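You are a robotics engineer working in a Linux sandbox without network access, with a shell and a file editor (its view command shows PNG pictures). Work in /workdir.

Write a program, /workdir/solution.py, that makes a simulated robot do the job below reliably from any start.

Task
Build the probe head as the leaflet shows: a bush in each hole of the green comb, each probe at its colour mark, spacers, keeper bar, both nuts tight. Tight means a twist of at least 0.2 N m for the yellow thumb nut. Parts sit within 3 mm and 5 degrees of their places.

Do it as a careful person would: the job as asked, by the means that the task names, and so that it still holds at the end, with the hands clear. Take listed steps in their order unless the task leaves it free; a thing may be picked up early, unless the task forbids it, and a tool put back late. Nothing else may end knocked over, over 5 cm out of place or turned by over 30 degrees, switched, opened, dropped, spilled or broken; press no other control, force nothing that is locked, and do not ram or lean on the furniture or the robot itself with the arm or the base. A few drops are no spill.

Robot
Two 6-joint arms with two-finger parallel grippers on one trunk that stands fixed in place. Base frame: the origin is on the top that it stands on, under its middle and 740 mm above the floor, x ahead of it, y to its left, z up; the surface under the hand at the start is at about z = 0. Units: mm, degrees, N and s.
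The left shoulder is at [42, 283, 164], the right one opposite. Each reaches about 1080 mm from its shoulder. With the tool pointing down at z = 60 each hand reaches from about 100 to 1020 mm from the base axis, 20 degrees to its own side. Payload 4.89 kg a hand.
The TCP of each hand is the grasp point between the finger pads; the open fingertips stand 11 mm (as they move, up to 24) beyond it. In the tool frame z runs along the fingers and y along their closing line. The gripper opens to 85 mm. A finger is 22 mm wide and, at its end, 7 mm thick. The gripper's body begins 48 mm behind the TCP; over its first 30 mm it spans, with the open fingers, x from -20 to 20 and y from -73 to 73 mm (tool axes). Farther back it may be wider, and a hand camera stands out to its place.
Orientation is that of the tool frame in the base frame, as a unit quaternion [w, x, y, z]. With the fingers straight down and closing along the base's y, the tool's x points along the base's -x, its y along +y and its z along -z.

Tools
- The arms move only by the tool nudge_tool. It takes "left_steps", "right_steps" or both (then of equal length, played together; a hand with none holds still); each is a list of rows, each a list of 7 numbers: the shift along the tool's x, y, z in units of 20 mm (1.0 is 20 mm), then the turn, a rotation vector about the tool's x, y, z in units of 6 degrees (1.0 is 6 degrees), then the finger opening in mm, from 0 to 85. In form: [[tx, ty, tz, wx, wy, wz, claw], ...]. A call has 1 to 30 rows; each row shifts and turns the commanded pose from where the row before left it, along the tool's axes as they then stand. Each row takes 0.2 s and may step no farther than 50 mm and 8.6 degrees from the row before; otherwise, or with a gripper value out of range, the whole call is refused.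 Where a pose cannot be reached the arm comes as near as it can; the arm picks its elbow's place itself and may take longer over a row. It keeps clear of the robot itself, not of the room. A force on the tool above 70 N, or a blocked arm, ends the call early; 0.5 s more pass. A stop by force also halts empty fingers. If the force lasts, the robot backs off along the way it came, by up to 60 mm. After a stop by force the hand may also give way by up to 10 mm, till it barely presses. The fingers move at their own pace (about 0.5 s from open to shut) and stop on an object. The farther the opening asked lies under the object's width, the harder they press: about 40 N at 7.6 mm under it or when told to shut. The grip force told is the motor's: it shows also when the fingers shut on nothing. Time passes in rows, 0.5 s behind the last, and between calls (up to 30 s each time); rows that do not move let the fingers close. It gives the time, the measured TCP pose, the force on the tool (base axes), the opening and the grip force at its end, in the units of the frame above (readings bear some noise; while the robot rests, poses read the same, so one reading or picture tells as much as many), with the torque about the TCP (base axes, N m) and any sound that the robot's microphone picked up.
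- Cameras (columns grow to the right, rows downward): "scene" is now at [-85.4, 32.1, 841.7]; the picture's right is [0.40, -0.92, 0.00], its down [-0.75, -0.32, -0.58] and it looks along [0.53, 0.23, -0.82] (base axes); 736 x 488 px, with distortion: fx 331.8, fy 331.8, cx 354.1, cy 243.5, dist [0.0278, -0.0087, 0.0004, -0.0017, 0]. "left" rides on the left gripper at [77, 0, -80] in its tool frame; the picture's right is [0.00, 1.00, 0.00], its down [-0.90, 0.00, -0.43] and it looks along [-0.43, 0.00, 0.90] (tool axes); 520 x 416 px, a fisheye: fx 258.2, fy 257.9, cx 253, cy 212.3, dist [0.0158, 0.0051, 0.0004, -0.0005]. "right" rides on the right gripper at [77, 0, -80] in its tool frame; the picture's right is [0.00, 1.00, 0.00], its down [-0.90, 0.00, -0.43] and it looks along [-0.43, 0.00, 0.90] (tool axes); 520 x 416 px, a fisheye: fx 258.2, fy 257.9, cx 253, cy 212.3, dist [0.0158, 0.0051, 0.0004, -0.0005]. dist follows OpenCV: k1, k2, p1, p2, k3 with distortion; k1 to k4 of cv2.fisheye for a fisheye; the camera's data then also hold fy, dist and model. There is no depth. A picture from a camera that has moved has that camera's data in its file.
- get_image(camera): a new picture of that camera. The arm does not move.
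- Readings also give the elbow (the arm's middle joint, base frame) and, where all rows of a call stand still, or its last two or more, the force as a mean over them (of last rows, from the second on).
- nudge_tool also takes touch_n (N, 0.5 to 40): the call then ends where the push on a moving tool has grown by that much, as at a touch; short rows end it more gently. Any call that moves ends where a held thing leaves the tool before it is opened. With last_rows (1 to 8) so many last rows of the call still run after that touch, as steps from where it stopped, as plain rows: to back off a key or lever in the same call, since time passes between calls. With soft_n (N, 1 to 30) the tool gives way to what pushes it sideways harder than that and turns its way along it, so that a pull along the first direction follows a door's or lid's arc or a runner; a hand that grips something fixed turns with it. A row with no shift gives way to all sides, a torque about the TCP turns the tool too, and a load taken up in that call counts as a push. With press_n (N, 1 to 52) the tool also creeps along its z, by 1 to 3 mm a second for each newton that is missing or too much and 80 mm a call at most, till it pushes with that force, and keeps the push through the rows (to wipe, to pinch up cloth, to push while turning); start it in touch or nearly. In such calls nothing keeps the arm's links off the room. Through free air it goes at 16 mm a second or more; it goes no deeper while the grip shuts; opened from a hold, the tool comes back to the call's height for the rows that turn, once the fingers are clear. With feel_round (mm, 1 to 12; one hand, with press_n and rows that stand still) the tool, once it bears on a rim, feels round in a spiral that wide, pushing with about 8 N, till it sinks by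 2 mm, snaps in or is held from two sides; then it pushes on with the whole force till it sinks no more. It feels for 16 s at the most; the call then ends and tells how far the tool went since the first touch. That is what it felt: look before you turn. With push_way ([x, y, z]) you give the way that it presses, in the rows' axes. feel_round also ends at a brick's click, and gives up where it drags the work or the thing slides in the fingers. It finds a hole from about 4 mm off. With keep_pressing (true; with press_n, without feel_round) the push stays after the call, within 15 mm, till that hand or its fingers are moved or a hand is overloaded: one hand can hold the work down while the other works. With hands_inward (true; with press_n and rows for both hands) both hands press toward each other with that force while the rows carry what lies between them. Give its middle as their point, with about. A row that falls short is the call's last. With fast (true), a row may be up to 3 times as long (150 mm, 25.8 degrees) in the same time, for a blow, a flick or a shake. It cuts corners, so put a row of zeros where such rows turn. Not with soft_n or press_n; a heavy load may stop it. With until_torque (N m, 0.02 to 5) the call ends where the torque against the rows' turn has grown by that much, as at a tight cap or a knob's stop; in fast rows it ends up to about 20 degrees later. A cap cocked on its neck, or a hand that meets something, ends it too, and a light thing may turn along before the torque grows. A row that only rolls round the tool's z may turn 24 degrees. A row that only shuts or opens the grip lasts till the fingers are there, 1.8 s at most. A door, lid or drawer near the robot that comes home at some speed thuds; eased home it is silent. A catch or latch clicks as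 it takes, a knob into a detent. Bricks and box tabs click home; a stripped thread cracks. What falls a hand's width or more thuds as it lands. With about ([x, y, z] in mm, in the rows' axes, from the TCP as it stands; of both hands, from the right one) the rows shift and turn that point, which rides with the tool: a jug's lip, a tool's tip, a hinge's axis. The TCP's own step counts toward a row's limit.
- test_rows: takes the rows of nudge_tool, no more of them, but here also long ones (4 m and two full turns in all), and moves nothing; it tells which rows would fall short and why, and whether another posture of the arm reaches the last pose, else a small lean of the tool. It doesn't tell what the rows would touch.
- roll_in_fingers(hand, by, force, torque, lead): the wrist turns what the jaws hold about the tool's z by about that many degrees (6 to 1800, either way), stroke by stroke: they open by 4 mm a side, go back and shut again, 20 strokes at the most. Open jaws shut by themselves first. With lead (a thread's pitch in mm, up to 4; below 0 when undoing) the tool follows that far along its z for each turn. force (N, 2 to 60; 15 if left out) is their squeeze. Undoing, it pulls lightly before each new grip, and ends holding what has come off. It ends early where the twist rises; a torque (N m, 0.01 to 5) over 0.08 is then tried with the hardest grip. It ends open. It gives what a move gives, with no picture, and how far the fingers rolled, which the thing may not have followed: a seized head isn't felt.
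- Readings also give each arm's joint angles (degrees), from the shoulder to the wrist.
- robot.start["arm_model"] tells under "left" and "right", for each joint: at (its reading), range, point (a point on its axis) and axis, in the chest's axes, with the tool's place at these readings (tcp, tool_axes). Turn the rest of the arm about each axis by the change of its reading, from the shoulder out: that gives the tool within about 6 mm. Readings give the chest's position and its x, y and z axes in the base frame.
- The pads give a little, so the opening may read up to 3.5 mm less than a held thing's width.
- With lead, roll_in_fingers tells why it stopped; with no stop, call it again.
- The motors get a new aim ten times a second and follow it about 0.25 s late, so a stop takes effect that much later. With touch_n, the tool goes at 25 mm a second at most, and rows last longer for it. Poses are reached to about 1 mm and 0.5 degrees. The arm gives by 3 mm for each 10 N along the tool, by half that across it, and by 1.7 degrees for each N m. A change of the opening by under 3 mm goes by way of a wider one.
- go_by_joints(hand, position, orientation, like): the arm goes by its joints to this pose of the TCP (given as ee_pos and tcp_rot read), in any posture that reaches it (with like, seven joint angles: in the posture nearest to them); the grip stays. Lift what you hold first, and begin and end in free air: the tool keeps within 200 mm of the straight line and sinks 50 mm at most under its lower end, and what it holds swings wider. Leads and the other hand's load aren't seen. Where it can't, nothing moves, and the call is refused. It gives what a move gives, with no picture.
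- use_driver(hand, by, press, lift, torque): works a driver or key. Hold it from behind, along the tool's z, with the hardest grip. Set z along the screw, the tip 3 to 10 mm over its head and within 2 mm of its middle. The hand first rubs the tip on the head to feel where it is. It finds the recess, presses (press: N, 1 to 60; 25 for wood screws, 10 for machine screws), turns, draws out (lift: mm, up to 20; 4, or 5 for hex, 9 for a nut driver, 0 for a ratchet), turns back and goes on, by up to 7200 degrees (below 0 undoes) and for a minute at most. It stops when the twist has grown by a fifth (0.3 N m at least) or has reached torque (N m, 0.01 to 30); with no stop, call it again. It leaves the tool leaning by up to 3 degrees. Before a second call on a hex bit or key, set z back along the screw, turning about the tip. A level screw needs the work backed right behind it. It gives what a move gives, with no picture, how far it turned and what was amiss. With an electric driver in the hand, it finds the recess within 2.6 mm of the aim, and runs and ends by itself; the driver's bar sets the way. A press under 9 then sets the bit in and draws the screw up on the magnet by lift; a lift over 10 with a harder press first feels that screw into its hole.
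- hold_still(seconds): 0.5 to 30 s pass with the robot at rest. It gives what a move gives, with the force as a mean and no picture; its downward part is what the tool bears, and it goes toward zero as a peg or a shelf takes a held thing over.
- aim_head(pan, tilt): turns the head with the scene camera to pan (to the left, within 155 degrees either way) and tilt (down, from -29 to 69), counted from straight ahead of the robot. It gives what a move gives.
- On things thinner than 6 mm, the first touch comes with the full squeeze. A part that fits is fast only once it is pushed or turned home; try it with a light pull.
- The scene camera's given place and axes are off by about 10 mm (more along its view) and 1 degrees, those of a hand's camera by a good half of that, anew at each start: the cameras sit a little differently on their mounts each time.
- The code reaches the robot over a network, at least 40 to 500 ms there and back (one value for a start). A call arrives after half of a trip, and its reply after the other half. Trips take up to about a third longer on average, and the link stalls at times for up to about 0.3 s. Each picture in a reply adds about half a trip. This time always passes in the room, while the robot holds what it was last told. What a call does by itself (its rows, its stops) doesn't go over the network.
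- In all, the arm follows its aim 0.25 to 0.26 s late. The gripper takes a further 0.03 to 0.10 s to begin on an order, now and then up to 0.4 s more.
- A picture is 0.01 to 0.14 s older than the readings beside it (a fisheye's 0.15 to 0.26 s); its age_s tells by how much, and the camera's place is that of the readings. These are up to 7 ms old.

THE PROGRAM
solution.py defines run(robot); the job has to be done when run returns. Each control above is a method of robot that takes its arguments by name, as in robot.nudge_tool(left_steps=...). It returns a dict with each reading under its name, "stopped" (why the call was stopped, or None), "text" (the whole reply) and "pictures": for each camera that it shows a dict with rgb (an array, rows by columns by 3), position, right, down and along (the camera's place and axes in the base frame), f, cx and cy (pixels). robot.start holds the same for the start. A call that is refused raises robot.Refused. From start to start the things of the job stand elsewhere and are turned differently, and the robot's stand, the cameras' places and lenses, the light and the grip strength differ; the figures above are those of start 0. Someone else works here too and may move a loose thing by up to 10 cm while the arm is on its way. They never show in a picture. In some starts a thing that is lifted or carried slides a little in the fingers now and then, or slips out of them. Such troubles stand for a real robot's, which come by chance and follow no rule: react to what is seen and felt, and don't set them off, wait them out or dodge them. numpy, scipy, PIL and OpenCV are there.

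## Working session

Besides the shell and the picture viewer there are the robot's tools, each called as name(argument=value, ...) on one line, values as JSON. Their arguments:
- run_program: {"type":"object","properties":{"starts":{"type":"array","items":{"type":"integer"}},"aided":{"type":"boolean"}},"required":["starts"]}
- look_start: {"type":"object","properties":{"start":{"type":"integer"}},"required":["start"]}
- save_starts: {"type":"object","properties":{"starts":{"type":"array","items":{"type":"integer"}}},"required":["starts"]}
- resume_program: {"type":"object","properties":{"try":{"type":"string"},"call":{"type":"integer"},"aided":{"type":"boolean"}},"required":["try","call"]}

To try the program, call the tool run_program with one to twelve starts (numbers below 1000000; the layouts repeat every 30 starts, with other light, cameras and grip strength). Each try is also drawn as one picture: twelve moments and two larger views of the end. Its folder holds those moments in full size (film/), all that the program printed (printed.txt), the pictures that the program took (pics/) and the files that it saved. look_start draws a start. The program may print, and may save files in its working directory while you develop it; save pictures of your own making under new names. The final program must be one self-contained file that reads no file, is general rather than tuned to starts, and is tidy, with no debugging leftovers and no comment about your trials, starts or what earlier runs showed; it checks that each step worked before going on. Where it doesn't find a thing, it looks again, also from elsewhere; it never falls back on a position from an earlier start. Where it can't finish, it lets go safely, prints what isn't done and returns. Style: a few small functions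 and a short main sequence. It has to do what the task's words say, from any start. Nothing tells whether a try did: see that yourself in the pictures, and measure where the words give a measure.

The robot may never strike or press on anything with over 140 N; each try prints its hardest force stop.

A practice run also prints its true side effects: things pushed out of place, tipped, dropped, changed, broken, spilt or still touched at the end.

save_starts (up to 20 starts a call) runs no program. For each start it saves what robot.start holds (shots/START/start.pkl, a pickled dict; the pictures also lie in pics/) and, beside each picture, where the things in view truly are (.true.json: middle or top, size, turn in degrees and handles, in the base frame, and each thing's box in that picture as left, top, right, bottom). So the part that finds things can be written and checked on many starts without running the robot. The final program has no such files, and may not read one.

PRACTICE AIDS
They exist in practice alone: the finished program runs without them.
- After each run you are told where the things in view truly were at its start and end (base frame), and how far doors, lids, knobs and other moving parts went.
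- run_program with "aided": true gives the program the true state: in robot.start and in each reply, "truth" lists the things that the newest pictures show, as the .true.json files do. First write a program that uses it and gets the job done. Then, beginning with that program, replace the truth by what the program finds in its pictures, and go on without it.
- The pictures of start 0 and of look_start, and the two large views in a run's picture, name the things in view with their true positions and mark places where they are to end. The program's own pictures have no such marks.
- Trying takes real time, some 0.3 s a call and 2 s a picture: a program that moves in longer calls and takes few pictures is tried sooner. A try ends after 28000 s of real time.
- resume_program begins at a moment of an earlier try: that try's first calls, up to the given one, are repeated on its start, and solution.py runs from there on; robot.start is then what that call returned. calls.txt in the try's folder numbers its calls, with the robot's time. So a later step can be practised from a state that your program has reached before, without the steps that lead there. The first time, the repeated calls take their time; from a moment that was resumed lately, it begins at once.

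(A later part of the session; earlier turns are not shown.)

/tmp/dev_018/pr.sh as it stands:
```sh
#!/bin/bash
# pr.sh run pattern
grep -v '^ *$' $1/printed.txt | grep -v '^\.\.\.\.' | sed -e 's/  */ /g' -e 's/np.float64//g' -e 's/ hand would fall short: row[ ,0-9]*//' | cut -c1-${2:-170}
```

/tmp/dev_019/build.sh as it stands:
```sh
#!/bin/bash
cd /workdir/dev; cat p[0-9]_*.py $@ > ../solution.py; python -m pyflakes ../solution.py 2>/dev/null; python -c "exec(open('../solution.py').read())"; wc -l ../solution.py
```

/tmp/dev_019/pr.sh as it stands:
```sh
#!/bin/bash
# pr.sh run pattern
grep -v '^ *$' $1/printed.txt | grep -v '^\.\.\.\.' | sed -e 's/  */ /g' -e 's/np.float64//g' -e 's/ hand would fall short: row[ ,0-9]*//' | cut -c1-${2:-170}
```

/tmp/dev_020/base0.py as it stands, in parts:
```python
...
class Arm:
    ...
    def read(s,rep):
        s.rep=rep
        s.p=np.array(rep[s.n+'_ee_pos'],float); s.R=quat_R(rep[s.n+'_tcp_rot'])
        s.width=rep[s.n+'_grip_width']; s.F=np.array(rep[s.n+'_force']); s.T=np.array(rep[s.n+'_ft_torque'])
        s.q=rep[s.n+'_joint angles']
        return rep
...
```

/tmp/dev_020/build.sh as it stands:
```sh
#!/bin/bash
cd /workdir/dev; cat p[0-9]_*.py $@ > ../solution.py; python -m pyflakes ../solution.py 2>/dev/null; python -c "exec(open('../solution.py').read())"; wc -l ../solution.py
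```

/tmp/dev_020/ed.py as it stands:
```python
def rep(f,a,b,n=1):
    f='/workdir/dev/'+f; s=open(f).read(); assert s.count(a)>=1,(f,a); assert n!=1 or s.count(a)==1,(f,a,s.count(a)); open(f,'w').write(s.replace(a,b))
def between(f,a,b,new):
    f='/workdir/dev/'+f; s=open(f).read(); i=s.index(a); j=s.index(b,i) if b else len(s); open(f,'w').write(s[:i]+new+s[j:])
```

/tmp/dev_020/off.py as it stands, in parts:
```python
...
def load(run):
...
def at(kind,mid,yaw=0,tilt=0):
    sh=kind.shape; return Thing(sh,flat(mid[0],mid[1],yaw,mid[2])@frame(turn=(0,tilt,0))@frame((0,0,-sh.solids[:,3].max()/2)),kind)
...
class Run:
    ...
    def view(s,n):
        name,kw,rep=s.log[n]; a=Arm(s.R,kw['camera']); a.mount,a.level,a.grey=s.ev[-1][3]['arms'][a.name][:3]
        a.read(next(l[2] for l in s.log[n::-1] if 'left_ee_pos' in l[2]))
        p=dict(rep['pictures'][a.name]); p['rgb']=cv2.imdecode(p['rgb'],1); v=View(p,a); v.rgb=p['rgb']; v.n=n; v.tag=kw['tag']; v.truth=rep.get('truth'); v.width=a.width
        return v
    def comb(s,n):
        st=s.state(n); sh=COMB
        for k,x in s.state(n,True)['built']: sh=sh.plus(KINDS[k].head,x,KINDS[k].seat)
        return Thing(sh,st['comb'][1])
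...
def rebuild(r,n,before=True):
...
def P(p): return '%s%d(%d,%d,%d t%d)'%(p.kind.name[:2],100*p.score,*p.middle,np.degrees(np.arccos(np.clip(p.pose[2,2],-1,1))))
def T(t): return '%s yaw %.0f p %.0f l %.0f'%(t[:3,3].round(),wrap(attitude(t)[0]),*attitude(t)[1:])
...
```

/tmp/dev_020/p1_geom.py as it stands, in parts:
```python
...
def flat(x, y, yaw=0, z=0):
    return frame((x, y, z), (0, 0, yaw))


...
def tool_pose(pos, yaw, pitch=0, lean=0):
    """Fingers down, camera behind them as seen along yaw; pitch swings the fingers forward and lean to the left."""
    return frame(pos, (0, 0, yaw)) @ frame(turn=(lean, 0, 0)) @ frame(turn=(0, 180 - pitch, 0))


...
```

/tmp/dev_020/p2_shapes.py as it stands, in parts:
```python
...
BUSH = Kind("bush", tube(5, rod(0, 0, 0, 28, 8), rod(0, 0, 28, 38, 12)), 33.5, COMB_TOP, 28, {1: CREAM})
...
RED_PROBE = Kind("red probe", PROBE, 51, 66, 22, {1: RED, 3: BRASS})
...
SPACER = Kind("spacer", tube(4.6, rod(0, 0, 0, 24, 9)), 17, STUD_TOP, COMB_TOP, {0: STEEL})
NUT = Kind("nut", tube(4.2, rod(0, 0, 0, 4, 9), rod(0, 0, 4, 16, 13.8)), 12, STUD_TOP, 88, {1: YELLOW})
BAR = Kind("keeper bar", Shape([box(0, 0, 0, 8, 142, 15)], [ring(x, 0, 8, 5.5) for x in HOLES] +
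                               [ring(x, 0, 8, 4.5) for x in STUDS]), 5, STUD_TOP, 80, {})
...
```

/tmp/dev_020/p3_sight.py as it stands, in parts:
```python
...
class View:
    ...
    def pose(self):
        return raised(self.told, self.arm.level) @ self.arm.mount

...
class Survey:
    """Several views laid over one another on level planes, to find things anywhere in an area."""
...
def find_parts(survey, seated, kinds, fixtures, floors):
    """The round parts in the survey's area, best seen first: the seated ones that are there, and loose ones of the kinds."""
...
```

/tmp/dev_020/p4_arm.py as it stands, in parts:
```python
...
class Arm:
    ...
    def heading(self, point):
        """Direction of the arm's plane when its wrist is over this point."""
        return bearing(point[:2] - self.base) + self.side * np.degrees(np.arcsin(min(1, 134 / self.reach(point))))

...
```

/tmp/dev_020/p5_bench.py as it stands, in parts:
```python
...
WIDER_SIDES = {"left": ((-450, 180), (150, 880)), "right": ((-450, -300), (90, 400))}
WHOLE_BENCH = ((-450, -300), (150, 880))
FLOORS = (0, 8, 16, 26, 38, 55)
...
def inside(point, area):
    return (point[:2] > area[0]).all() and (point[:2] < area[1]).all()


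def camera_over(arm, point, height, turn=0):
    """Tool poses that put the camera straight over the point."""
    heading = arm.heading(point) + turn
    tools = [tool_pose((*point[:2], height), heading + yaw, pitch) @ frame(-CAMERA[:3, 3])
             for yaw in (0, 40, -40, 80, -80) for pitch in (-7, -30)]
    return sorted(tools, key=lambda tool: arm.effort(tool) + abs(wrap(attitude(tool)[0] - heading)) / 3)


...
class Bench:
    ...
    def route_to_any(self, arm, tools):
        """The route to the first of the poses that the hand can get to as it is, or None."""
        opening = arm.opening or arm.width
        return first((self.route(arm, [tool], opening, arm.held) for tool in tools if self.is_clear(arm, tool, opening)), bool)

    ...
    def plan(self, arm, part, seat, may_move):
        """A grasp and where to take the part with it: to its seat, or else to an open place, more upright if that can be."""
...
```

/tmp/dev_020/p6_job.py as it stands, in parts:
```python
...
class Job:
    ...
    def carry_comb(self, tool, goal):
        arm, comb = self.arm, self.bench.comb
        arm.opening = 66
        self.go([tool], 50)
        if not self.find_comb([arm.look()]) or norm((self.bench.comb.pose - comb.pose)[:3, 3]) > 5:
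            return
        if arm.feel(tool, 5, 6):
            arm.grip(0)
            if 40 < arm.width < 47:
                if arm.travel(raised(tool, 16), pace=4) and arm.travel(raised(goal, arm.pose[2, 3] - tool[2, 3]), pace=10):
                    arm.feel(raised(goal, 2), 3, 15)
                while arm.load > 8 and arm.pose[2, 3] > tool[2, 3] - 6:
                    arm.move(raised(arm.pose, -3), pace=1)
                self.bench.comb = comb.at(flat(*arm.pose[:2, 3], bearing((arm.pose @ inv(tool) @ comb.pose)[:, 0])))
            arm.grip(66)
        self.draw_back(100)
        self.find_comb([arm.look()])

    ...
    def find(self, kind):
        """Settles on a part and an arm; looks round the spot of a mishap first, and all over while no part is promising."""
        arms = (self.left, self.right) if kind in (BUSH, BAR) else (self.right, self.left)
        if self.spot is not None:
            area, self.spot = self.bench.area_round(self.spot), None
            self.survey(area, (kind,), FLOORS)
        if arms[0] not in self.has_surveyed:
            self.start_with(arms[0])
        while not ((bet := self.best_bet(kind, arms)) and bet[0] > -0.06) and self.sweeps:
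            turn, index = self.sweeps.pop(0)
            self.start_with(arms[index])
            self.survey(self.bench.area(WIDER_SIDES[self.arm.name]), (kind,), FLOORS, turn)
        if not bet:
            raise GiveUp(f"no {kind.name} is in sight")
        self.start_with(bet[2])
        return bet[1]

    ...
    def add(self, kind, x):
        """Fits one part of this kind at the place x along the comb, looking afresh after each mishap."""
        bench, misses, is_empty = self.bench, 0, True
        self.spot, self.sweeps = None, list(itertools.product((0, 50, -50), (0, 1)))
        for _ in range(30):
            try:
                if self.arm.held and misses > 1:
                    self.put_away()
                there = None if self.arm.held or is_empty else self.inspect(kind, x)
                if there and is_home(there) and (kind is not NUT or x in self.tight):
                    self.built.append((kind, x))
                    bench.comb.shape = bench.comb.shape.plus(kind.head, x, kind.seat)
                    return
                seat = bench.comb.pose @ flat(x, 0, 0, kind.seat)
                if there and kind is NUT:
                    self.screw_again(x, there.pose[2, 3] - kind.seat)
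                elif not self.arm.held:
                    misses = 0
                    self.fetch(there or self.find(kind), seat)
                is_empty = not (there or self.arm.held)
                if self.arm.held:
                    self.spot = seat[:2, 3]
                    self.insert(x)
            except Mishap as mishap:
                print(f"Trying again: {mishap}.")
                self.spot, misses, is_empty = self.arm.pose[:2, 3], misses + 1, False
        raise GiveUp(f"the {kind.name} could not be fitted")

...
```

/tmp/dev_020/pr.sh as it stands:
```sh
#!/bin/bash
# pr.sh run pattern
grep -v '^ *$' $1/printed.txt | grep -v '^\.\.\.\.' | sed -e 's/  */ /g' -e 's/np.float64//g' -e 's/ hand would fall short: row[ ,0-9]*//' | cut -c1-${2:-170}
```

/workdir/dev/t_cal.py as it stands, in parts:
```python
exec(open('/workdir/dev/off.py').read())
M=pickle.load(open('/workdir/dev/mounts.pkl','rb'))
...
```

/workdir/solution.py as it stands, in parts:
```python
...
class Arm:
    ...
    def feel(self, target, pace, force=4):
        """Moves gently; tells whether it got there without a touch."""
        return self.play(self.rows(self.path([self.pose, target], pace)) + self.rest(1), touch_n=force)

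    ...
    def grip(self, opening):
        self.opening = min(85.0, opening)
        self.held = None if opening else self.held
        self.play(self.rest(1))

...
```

```bash
cd /workdir; grep -n "MAST\|BIN\|SHOULDER =" dev/p2_shapes.py; python - <<'E'
import json,glob
seen=set()
for s in (0,1,21,22):
    for f in glob.glob(f'/workdir/shots/{s}/pics/*.true.json'):
        d=json.load(open(f))
        for t in (d if isinstance(d,list) else d.get('things',d)):
            if not any(k in t['name'] for k in ('bush','contact probe','spacer','nut')) and (s,t['name']) not in seen:
                seen.add((s,t['name'])); print(s,t['name'],t.get('centre'),t.get('size'),t.get('yaw'))
E
grep -h "put_down (" runs/01[5-9]*/printed.txt runs/020*/printed.txt | grep -v "(2[0-9]," | sed 's/.*put_down//' | sort | uniq -c | sort -k3 | awk '{printf "%s ", $0; if (NR%3==0) print ""}' | tr -s ' ' | sed 's/array//g' | head -50; dev/pr.sh runs/020_start151 240 | grep -A22 "keeper bar 0" | cut -c1-230
```

```text
166:BIN, NEXT_BENCH = box(-30, -395, 0, 100, 165, 100), box(0, 1400, 0, 1, 1500, 500)
169:                   around=[*LEAFLET, *LEAD_TRAYS, BIN, NEXT_BENCH, *WALLS])
170:SHOULDER = Shape([box(117, 0, 95, 232, 118, 66), rod(0, 0, 0, 232, 95)])
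171:MAST = Thing(Shape([rod(0, 0, 0, 110, 45), rod(0, 0, 110, 160, 62), rod(-35, 0, 160, 800, 45)]), np.eye(4))
0 green probe comb [255.0, 216.0, 49.0] [296.0, 100.0, 98.0] -49.0
0 keeper bar [298.0, 555.0, 22.0] [284.0, 30.0, 8.0] -90.0
1 green probe comb [244.0, 66.0, 49.0] [296.0, 100.0, 98.0] -8.0
1 keeper bar [248.0, 455.0, 22.0] [284.0, 30.0, 8.0] -90.0
 1 (1, ([ 158., -100., 9.]), np.float64(0.0)) 1 (1, ([ 170., -180., 0.]), np.float64(1.0)) 1 (13, ([ 428.2, -124.1, 9.8]), np.float64(1.0)) 
 2 (1, ([ 450., -400., 0.]), np.float64(1.0)) 4 (1, ([110., -20., 0.]), np.float64(1.0)) 2 (1, ([110., -60., 0.]), np.float64(1.0)) 
 1 (1, ([130., 20., 0.]), np.float64(1.0)) 1 (1, ([130., -20., 0.]), np.float64(1.0)) 1 (1, ([130.5, 40. , 4. ]), np.float64(0.1)) 
 1 (1, ([150., -20., 0.]), np.float64(1.0)) 1 (1, ([150., -60., 0.]), np.float64(1.0)) 1 (1, ([150., -80., 0.]), np.float64(1.0)) 
 1 (1, ([150.5, 80. , 4. ]), np.float64(0.1)) 1 (1, ([158., 20., 9.]), np.float64(0.0)) 3 (1, ([162. , -20. , 13.8]), np.float64(0.0)) 
 3 (1, ([162. , -40. , 13.8]), np.float64(0.0)) 3 (1, ([170., 0., 0.]), np.float64(1.0)) 6 (1, ([170., 20., 0.]), np.float64(1.0)) 
 1 (1, ([170., 40., 0.]), np.float64(1.0)) 1 (19, ([170., 40., 0.]), np.float64(1.0)) 1 (49, ([170., 40., 0.]), np.float64(1.0)) 
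 1 (49, ([170., 60., 0.]), np.float64(1.0)) 25 (1, ([170., -20., 0.]), np.float64(1.0)) 27 (1, ([170., -40., 0.]), np.float64(1.0)) 
 1 (1, ([170., -60., 0.]), np.float64(1.0)) 2 (1, ([182. , -20. , 13.8]), np.float64(0.0)) 1 (1, ([190., 20., 0.]), np.float64(1.0)) 
 11 (1, ([190., -20., 0.]), np.float64(1.0)) 4 (1, ([190., -40., 0.]), np.float64(1.0)) 1 (1, ([190., 680., 0.]), np.float64(1.0)) 
 1 (1, ([190.5, 20. , 4. ]), np.float64(0.1)) 1 (1, ([210., 20., 0.]), np.float64(1.0)) 1 (1, ([230., 660., 0.]), np.float64(1.0)) 
 1 (1, ([230., 680., 0.]), np.float64(1.0)) 1 (1, ([250., 0., 0.]), np.float64(1.0)) 1 (1, ([270.5, 60. , 4. ]), np.float64(0.1)) 
 2 (37, ([310., 60., 0.]), np.float64(1.0)) 2 (1, ([331., 60., 8.]), np.float64(0.1)) 1 (1, ([331., 80., 8.]), np.float64(0.1)) 
 1 (1, ([350.5, 20. , 4. ]), np.float64(0.1)) 1 (1, ([351., 680., 8.]), np.float64(0.1)) 1 (1, ([370., 20., 0.]), np.float64(1.0)) 
 1 (1, ([370., 680., 0.]), np.float64(1.0)) 4 (1, ([371., 120., 8.]), np.float64(0.1)) 2 (1, ([371., 660., 8.]), np.float64(0.1)) 
 2 (1, ([390., 660., 0.]), np.float64(1.0)) 4 (1, ([391., 140., 8.]), np.float64(0.1)) 4 (1, ([391., 180., 8.]), np.float64(0.1)) 
 19 (37, ([410., 240., 0.]), np.float64(1.0)) 2 (1, ([411., 260., 8.]), np.float64(0.1)) 1 (1, ([411., 660., 8.]), np.float64(0.1)) 
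 1 (1, ([430., 260., 0.]), np.float64(1.0)) 2 (1, ([430., 300., 0.]), np.float64(1.0)) 2 (1, ([430., 320., 0.]), np.float64(1.0)) 
 1 (1, ([430., 660., 0.]), np.float64(1.0)) 1 (1, ([450., 660., 0.]), np.float64(1.0)) #478 717s add =========== keeper bar 0
#480 722s examine 
#483 722s pick ('left', 'keeper bar [248.1 454.1 19. ] t3 s0.86', '[248.3 492. 47. ] yaw -90 p 20.0 l 0.0')
#487 734s look_closely d [ 0.3 0.5 -0. ] s0.85 
#490 738s look_closely d [ 0.6 -0.2 -0.3] s0.85 
 #493 741s ['pick'] nudge z 52.1 [ 0.1 -0.8 -1.8] left hand out of reach, approached as far as the arm can: row 1 (row 1: the arm would meet the robot's body; short by 4.0 mm and 0.0 degrees)
#493 741s pick ('held [-26.9 0. 39.5] r [ 0. 20. 0.] s0.00', 30.1) 
 #494 test ['insert']: left(row 1: the arm would meet the robot's body; short by 35.0 mm and 0.0 degrees; another posture of the arm reaches th
 #495 test ['insert']: left(row 1: the arm would meet the robot's body; short by 35.0 mm and 0.0 degrees; another posture of the arm reaches th
Trying again: the left hand finds no clear way.
 #496 test ['insert']: left(row 1: the arm would meet the robot's body; short by 35.0 mm and 0.0 degrees; another posture of the arm reaches th
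 #497 test ['insert']: left(row 1: the arm would meet the robot's body; short by 35.0 mm and 0.0 degrees; another posture of the arm reaches th
Trying again: the left hand finds no clear way.
#497 741s put_down (25, array([290., 680., 0.]), (1.0))
 #498 test ['put_down']: left(row 1: the arm would meet the robot's body; short by 35.0 mm and 0.0 degrees; another posture of the arm reaches th
 #499 test ['put_down']: left(row 1: the arm would meet the robot's body; short by 35.0 mm and 0.0 degrees; another posture of the arm reaches th
 #500 test ['put_down']: left(row 1: the arm would meet the robot's body; short by 35.0 mm and 0.0 degrees; another posture of the arm reaches th
 #501 test ['put_down']: left(row 1: the arm would meet the robot's body; short by 35.0 mm and 0.0 degrees; another posture of the arm reaches th
 #502 test ['put_down']: left(row 1: the arm would meet the robot's body; short by 35.0 mm and 0.0 degrees; another posture of the arm reaches th
 #503 test ['put_down']: left(row 1: the arm would meet the robot's body; short by 35.0 mm and 0.0 degrees; another posture of the arm reaches th
 #504 test ['put_down']: left(row 1: the arm would meet the robot's body; short by 35.0 mm and 0.0 degrees; another posture of the arm reaches th
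 #505 test ['put_down']: left(row 1: the arm would meet the robot's body; short by 35.0 mm and 0.0 degrees; another posture of the arm reaches th
 #506 test ['put_down']: left(row 1: the arm would meet the robot's body; short by 35.0 mm and 0.0 degrees; another posture of the arm reaches th
```

View /workdir/runs/020_start151/film.png

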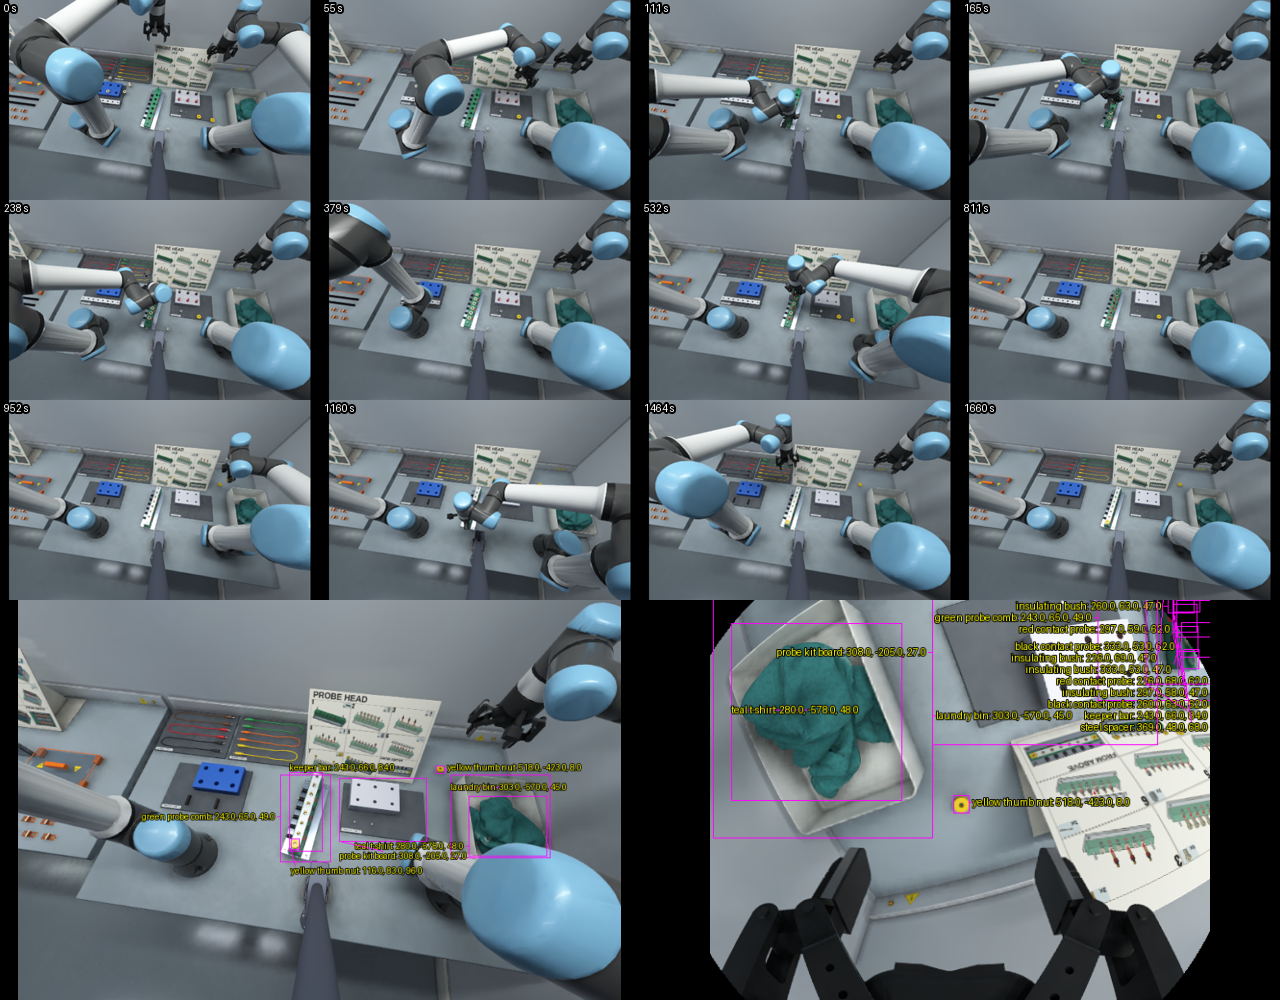

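```bash
cd /workdir; python - <<'E'
exec(open('/workdir/dev/ed.py').read())
rep('p5_bench.py','''WHOLE_BENCH = (''','''BACK_STRIPS = {"left": ((50, 300), (260, 900)), "right": ((50, -400), (260, 300))}
SWEEPS = ((WIDER_SIDES, 0), (BACK_STRIPS, 0), (WIDER_SIDES, 50), (WIDER_SIDES, -50))
WHOLE_BENCH = (''')
rep('p6_job.py','''            turn, index = self.sweeps.pop(0)
''','''            (areas, turn), index = self.sweeps.pop(0)
''')
rep('p6_job.py','self.bench.area(WIDER_SIDES[self.arm.name])','self.bench.area(areas[self.arm.name])')
rep('p6_job.py','list(itertools.product((0, 50, -50), (0, 1)))','list(itertools.product(SWEEPS, (0, 1)))')
E
sed -n 158,171p dev/p2_shapes.py
cat > /tmp/t43.py <<'E'
exec(open('/workdir/dev/off.py').read())
r=Run('020_start151'); job=rebuild(r,742,True); b=job.bench
for name,(a0,a1) in (('right',(741,769)),('left',(770,805))):
    area=b.area(BACK_STRIPS[name]); arm=getattr(job,name)
    ns=[n for n in r.pics if a0<=n<=a1 and r.log[n][1]['camera']==name]
    views=[r.view(n) for n in ns]; views=[v for v in views if v.pose[0,3]>280]
    fixtures=[t for t in b.things if t.kind in (None,BAR)]
    for kind in ((NUT,) if name=='right' else (NUT,BUSH))+(RED_PROBE,SPACER):
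        t=time.time(); found=find_parts(Survey(views,*area),[],(kind,),fixtures,FLOORS)
        print(name,len(views),kind.name,kind.least_score,[P(p) for p in found if inside(p.middle,area)],'%.0fs'%(time.time()-t),flush=True)
    arm.held=None; arm.pose=tool_pose((300,arm.side*150,280),arm.heading(np.array([300,arm.side*150])))
    corner,size=np.array(area[0]),np.subtract(area[1],area[0]); cols,rows=((np.arange(c)+.5)/c for c in np.ceil(size/(200,175)))
    print([(tuple((corner+size*(c,w)).round()),bool(b.route_to_any(arm,camera_over(arm,corner+size*(c,w),285)))) for w in rows for c in cols])
arm=job.right; part=at(NUT,(518,-423,10)); seat=b.comb.pose@flat(128,0,0,NUT.seat)
pl=b.plan(arm,part,seat,True); print(pl and (T(pl[0].tool),pl[1] is seat))
E
OMP_NUM_THREADS=1 timeout 300 python /tmp/t43.py; python - <<'E'
import pickle
log=pickle.load(open('/workdir/runs/020_start142/log.pkl','rb'))
for l in log[46:51]:
    print(l[0],{k:v for k,v in l[2].items() if k in('left_ee_pos','left_force','left_grip_width','left_ft_torque','stopped')})
print([x for x in log[49][2]['text'].split('\n') if 'press' in x or 'sound' in x or 'stop' in x])
E
```

```text
             [ring(x, 0, z, 4) for x in STUDS for z in (COMB_TOP, STUD_TOP)],
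             around=[box(0, 36, 16, 39, 97, 14)])
SOCKETS = [(x, y) for x in (-30, 30) for y in (-60, 0, 60)]
BAR_RESTS = [box(-100, y, 8, 18, 22, 7) for y in (-10, 90)]
BUSH_RACK = Shape([box(0, 0, 8, 38, 55, 85), box(-40, 40, 0, 8, 100, 150)], [ring(x, y, 38, 8.5) for x, y in SOCKETS],
                  around=BAR_RESTS)
LEAFLET = [box(171 + 0.58 * z, 52, z, z + 20, 80, 225) for z in range(0, 280, 20)]
LEAD_TRAYS = [box(203, 580, 0, 5, 100, 450), box(224, 580, 5, 9, 100, 450)]
BIN, NEXT_BENCH = box(-30, -395, 0, 100, 165, 100), box(0, 1400, 0, 1, 1500, 500)
WALLS = [box(430, 0, 0, 900, 100, 1500), box(0, -605, 0, 900, 1500, 100)]
PROBE_RACK = Shape([box(0, 0, 8, 54, 55, 85), box(-40, -40, 0, 8, 100, 150)], [ring(x, y, 54, 8.5) for x, y in SOCKETS],
                   around=[*LEAFLET, *LEAD_TRAYS, BIN, NEXT_BENCH, *WALLS])
SHOULDER = Shape([box(117, 0, 95, 232, 118, 66), rod(0, 0, 0, 232, 95)])
MAST = Thing(Shape([rod(0, 0, 0, 110, 45), rod(0, 0, 110, 160, 62), rod(-35, 0, 160, 800, 45)]), np.eye(4))
right 4 nut 0.2 ['nu58(516,-422,9 t0)'] 9s
right 4 red probe 0.2 [] 13s
right 4 spacer 0.3 [] 7s
[((np.float64(450.0), np.float64(-478.0)), True), ((np.float64(555.0), np.float64(-478.0)), True), ((np.float64(450.0), np.float64(-303.0)), True), ((np.float64(555.0), np.float64(-303.0)), True), ((np.float64(450.0), np.float64(-128.0)), True), ((np.float64(555.0), np.float64(-128.0)), False), ((np.float64(450.0), np.float64(47.0)), True), ((np.float64(555.0), np.float64(47.0)), False)]
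left 4 nut 0.2 [] 8s
left 4 bush 0.3 [] 13s
left 4 red probe 0.2 [] 13s
left 4 spacer 0.3 [] 9s
[((np.float64(450.0), np.float64(210.0)), True), ((np.float64(555.0), np.float64(210.0)), True), ((np.float64(450.0), np.float64(360.0)), True), ((np.float64(555.0), np.float64(360.0)), True), ((np.float64(450.0), np.float64(510.0)), True), ((np.float64(555.0), np.float64(510.0)), True), ((np.float64(450.0), np.float64(660.0)), True), ((np.float64(555.0), np.float64(660.0)), True)]
('[ 518. -423.   32.] yaw 0 p 0 l 0', True)
nudge_tool {'stopped': None, 'left_ee_pos': [283.9, 236.4, 113.2], 'left_force': [-0.5, 0.6, 0.0], 'left_ft_torque': [-0.03, 0.01, -0.01], 'left_grip_width': 66.5}
get_image {'stopped': None}
nudge_tool {'stopped': None, 'left_ee_pos': [286.5, 238.5, 65.3], 'left_force': [-0.2, -0.2, -0.2], 'left_ft_torque': [0.0, 0.04, -0.02], 'left_grip_width': 66.5}
nudge_tool {'stopped': 'stopped in row 1 (left hand): the force on the tool passed its limit at 70 N (the readings are from after the stop); the commanded pose is now the measured one', 'left_ee_pos': [284.5, 238.6, 65.3], 'left_force': [-4.1, -2.1, -0.5], 'left_ft_torque': [-0.12, -0.24, -0.04], 'left_grip_width': 43.9}
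nudge_tool {'stopped': None, 'left_ee_pos': [284.3, 237.7, 79.6], 'left_force': [0.5, 0.4, -21.1], 'left_ft_torque': [0.03, -0.06, 0.01], 'left_grip_width': 43.9}
['stops so far: 1, the hardest at 70 N', 'stopped in row 1 (left hand): the force on the tool passed its limit at 70 N (the readings are from after the stop); the commanded pose is now the measured one']
```

```bash
cd /workdir; python - <<'E'
exec(open('/workdir/dev/ed.py').read())
rep('p6_job.py','''        if arm.feel(tool, 5, 6):
            arm.grip(0)
            if 40 <''','''        if arm.feel(tool, 5, 6) and arm.feel(tool, 2, 6):
            arm.grip(0)
            if 40 <''')
E
dev/build.sh; rm -rf /tmp/dev_021; cp -r dev /tmp/dev_021; cp solution.py /tmp/solution_021.py
grep -n "open(\|truth\|pickle\|print(\|import " solution.py; grep -n "#" solution.py | grep -v "^[0-9]*:# ---"; awk 'length>132' solution.py | wc -l
cat > /tmp/t44.py <<'E'
exec(open('/workdir/dev/off.py').read())
r=Run('020_start151'); job=rebuild(r,742,True); job.bench.parts=[]
calls=[]
job.start_with=lambda arm: setattr(job,'arm',arm)
job.survey=lambda area,kinds,floors,turn: calls.append((job.arm.name,area.round().tolist(),turn))
job.sweeps=list(itertools.product(SWEEPS,(0,1)))
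try: job.find(NUT)
except GiveUp as e: print(e)
for c in calls: print(c)
E
OMP_NUM_THREADS=1 python /tmp/t44.py
```

```text
1536 ../solution.py
2:import contextlib
3:import copy
4:import functools
5:import itertools
7:import cv2
8:import numpy as np
9:from scipy.ndimage import maximum_filter
10:from scipy.optimize import least_squares
11:from scipy.spatial.transform import Rotation
1037:        def is_open(pose):
1505:                print(f"Trying again: {mishap}.")
1532:        print("The probe head is built.")
1535:        print(f"Not done: {trouble}. Still to be fitted: {missing}.")
685:        self.camera = CAMERA if norm((camera - CAMERA)[:3, 3]) < 1.6 else camera  # within the readings' noise, or not
695:        if self.held and self.held.shape is PROBE and self.width < 12 < was:  # slid down, and caught by its cap
1322:            self.set_down(raised(pose, origin[0][2, 3] - pose[2, 3]))  # it never got under way
0
no nut is in sight
('right', [[-103.0, -465.0], [437.0, 235.0]], 0)
('left', [[-103.0, 15.0], [497.0, 715.0]], 0)
('right', [[397.0, -565.0], [607.0, 135.0]], 0)
('left', [[397.0, 135.0], [607.0, 735.0]], 0)
('right', [[-103.0, -465.0], [437.0, 235.0]], 50)
('left', [[-103.0, 15.0], [497.0, 715.0]], 50)
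('right', [[-103.0, -465.0], [437.0, 235.0]], -50)
('left', [[-103.0, 15.0], [497.0, 715.0]], -50)
```

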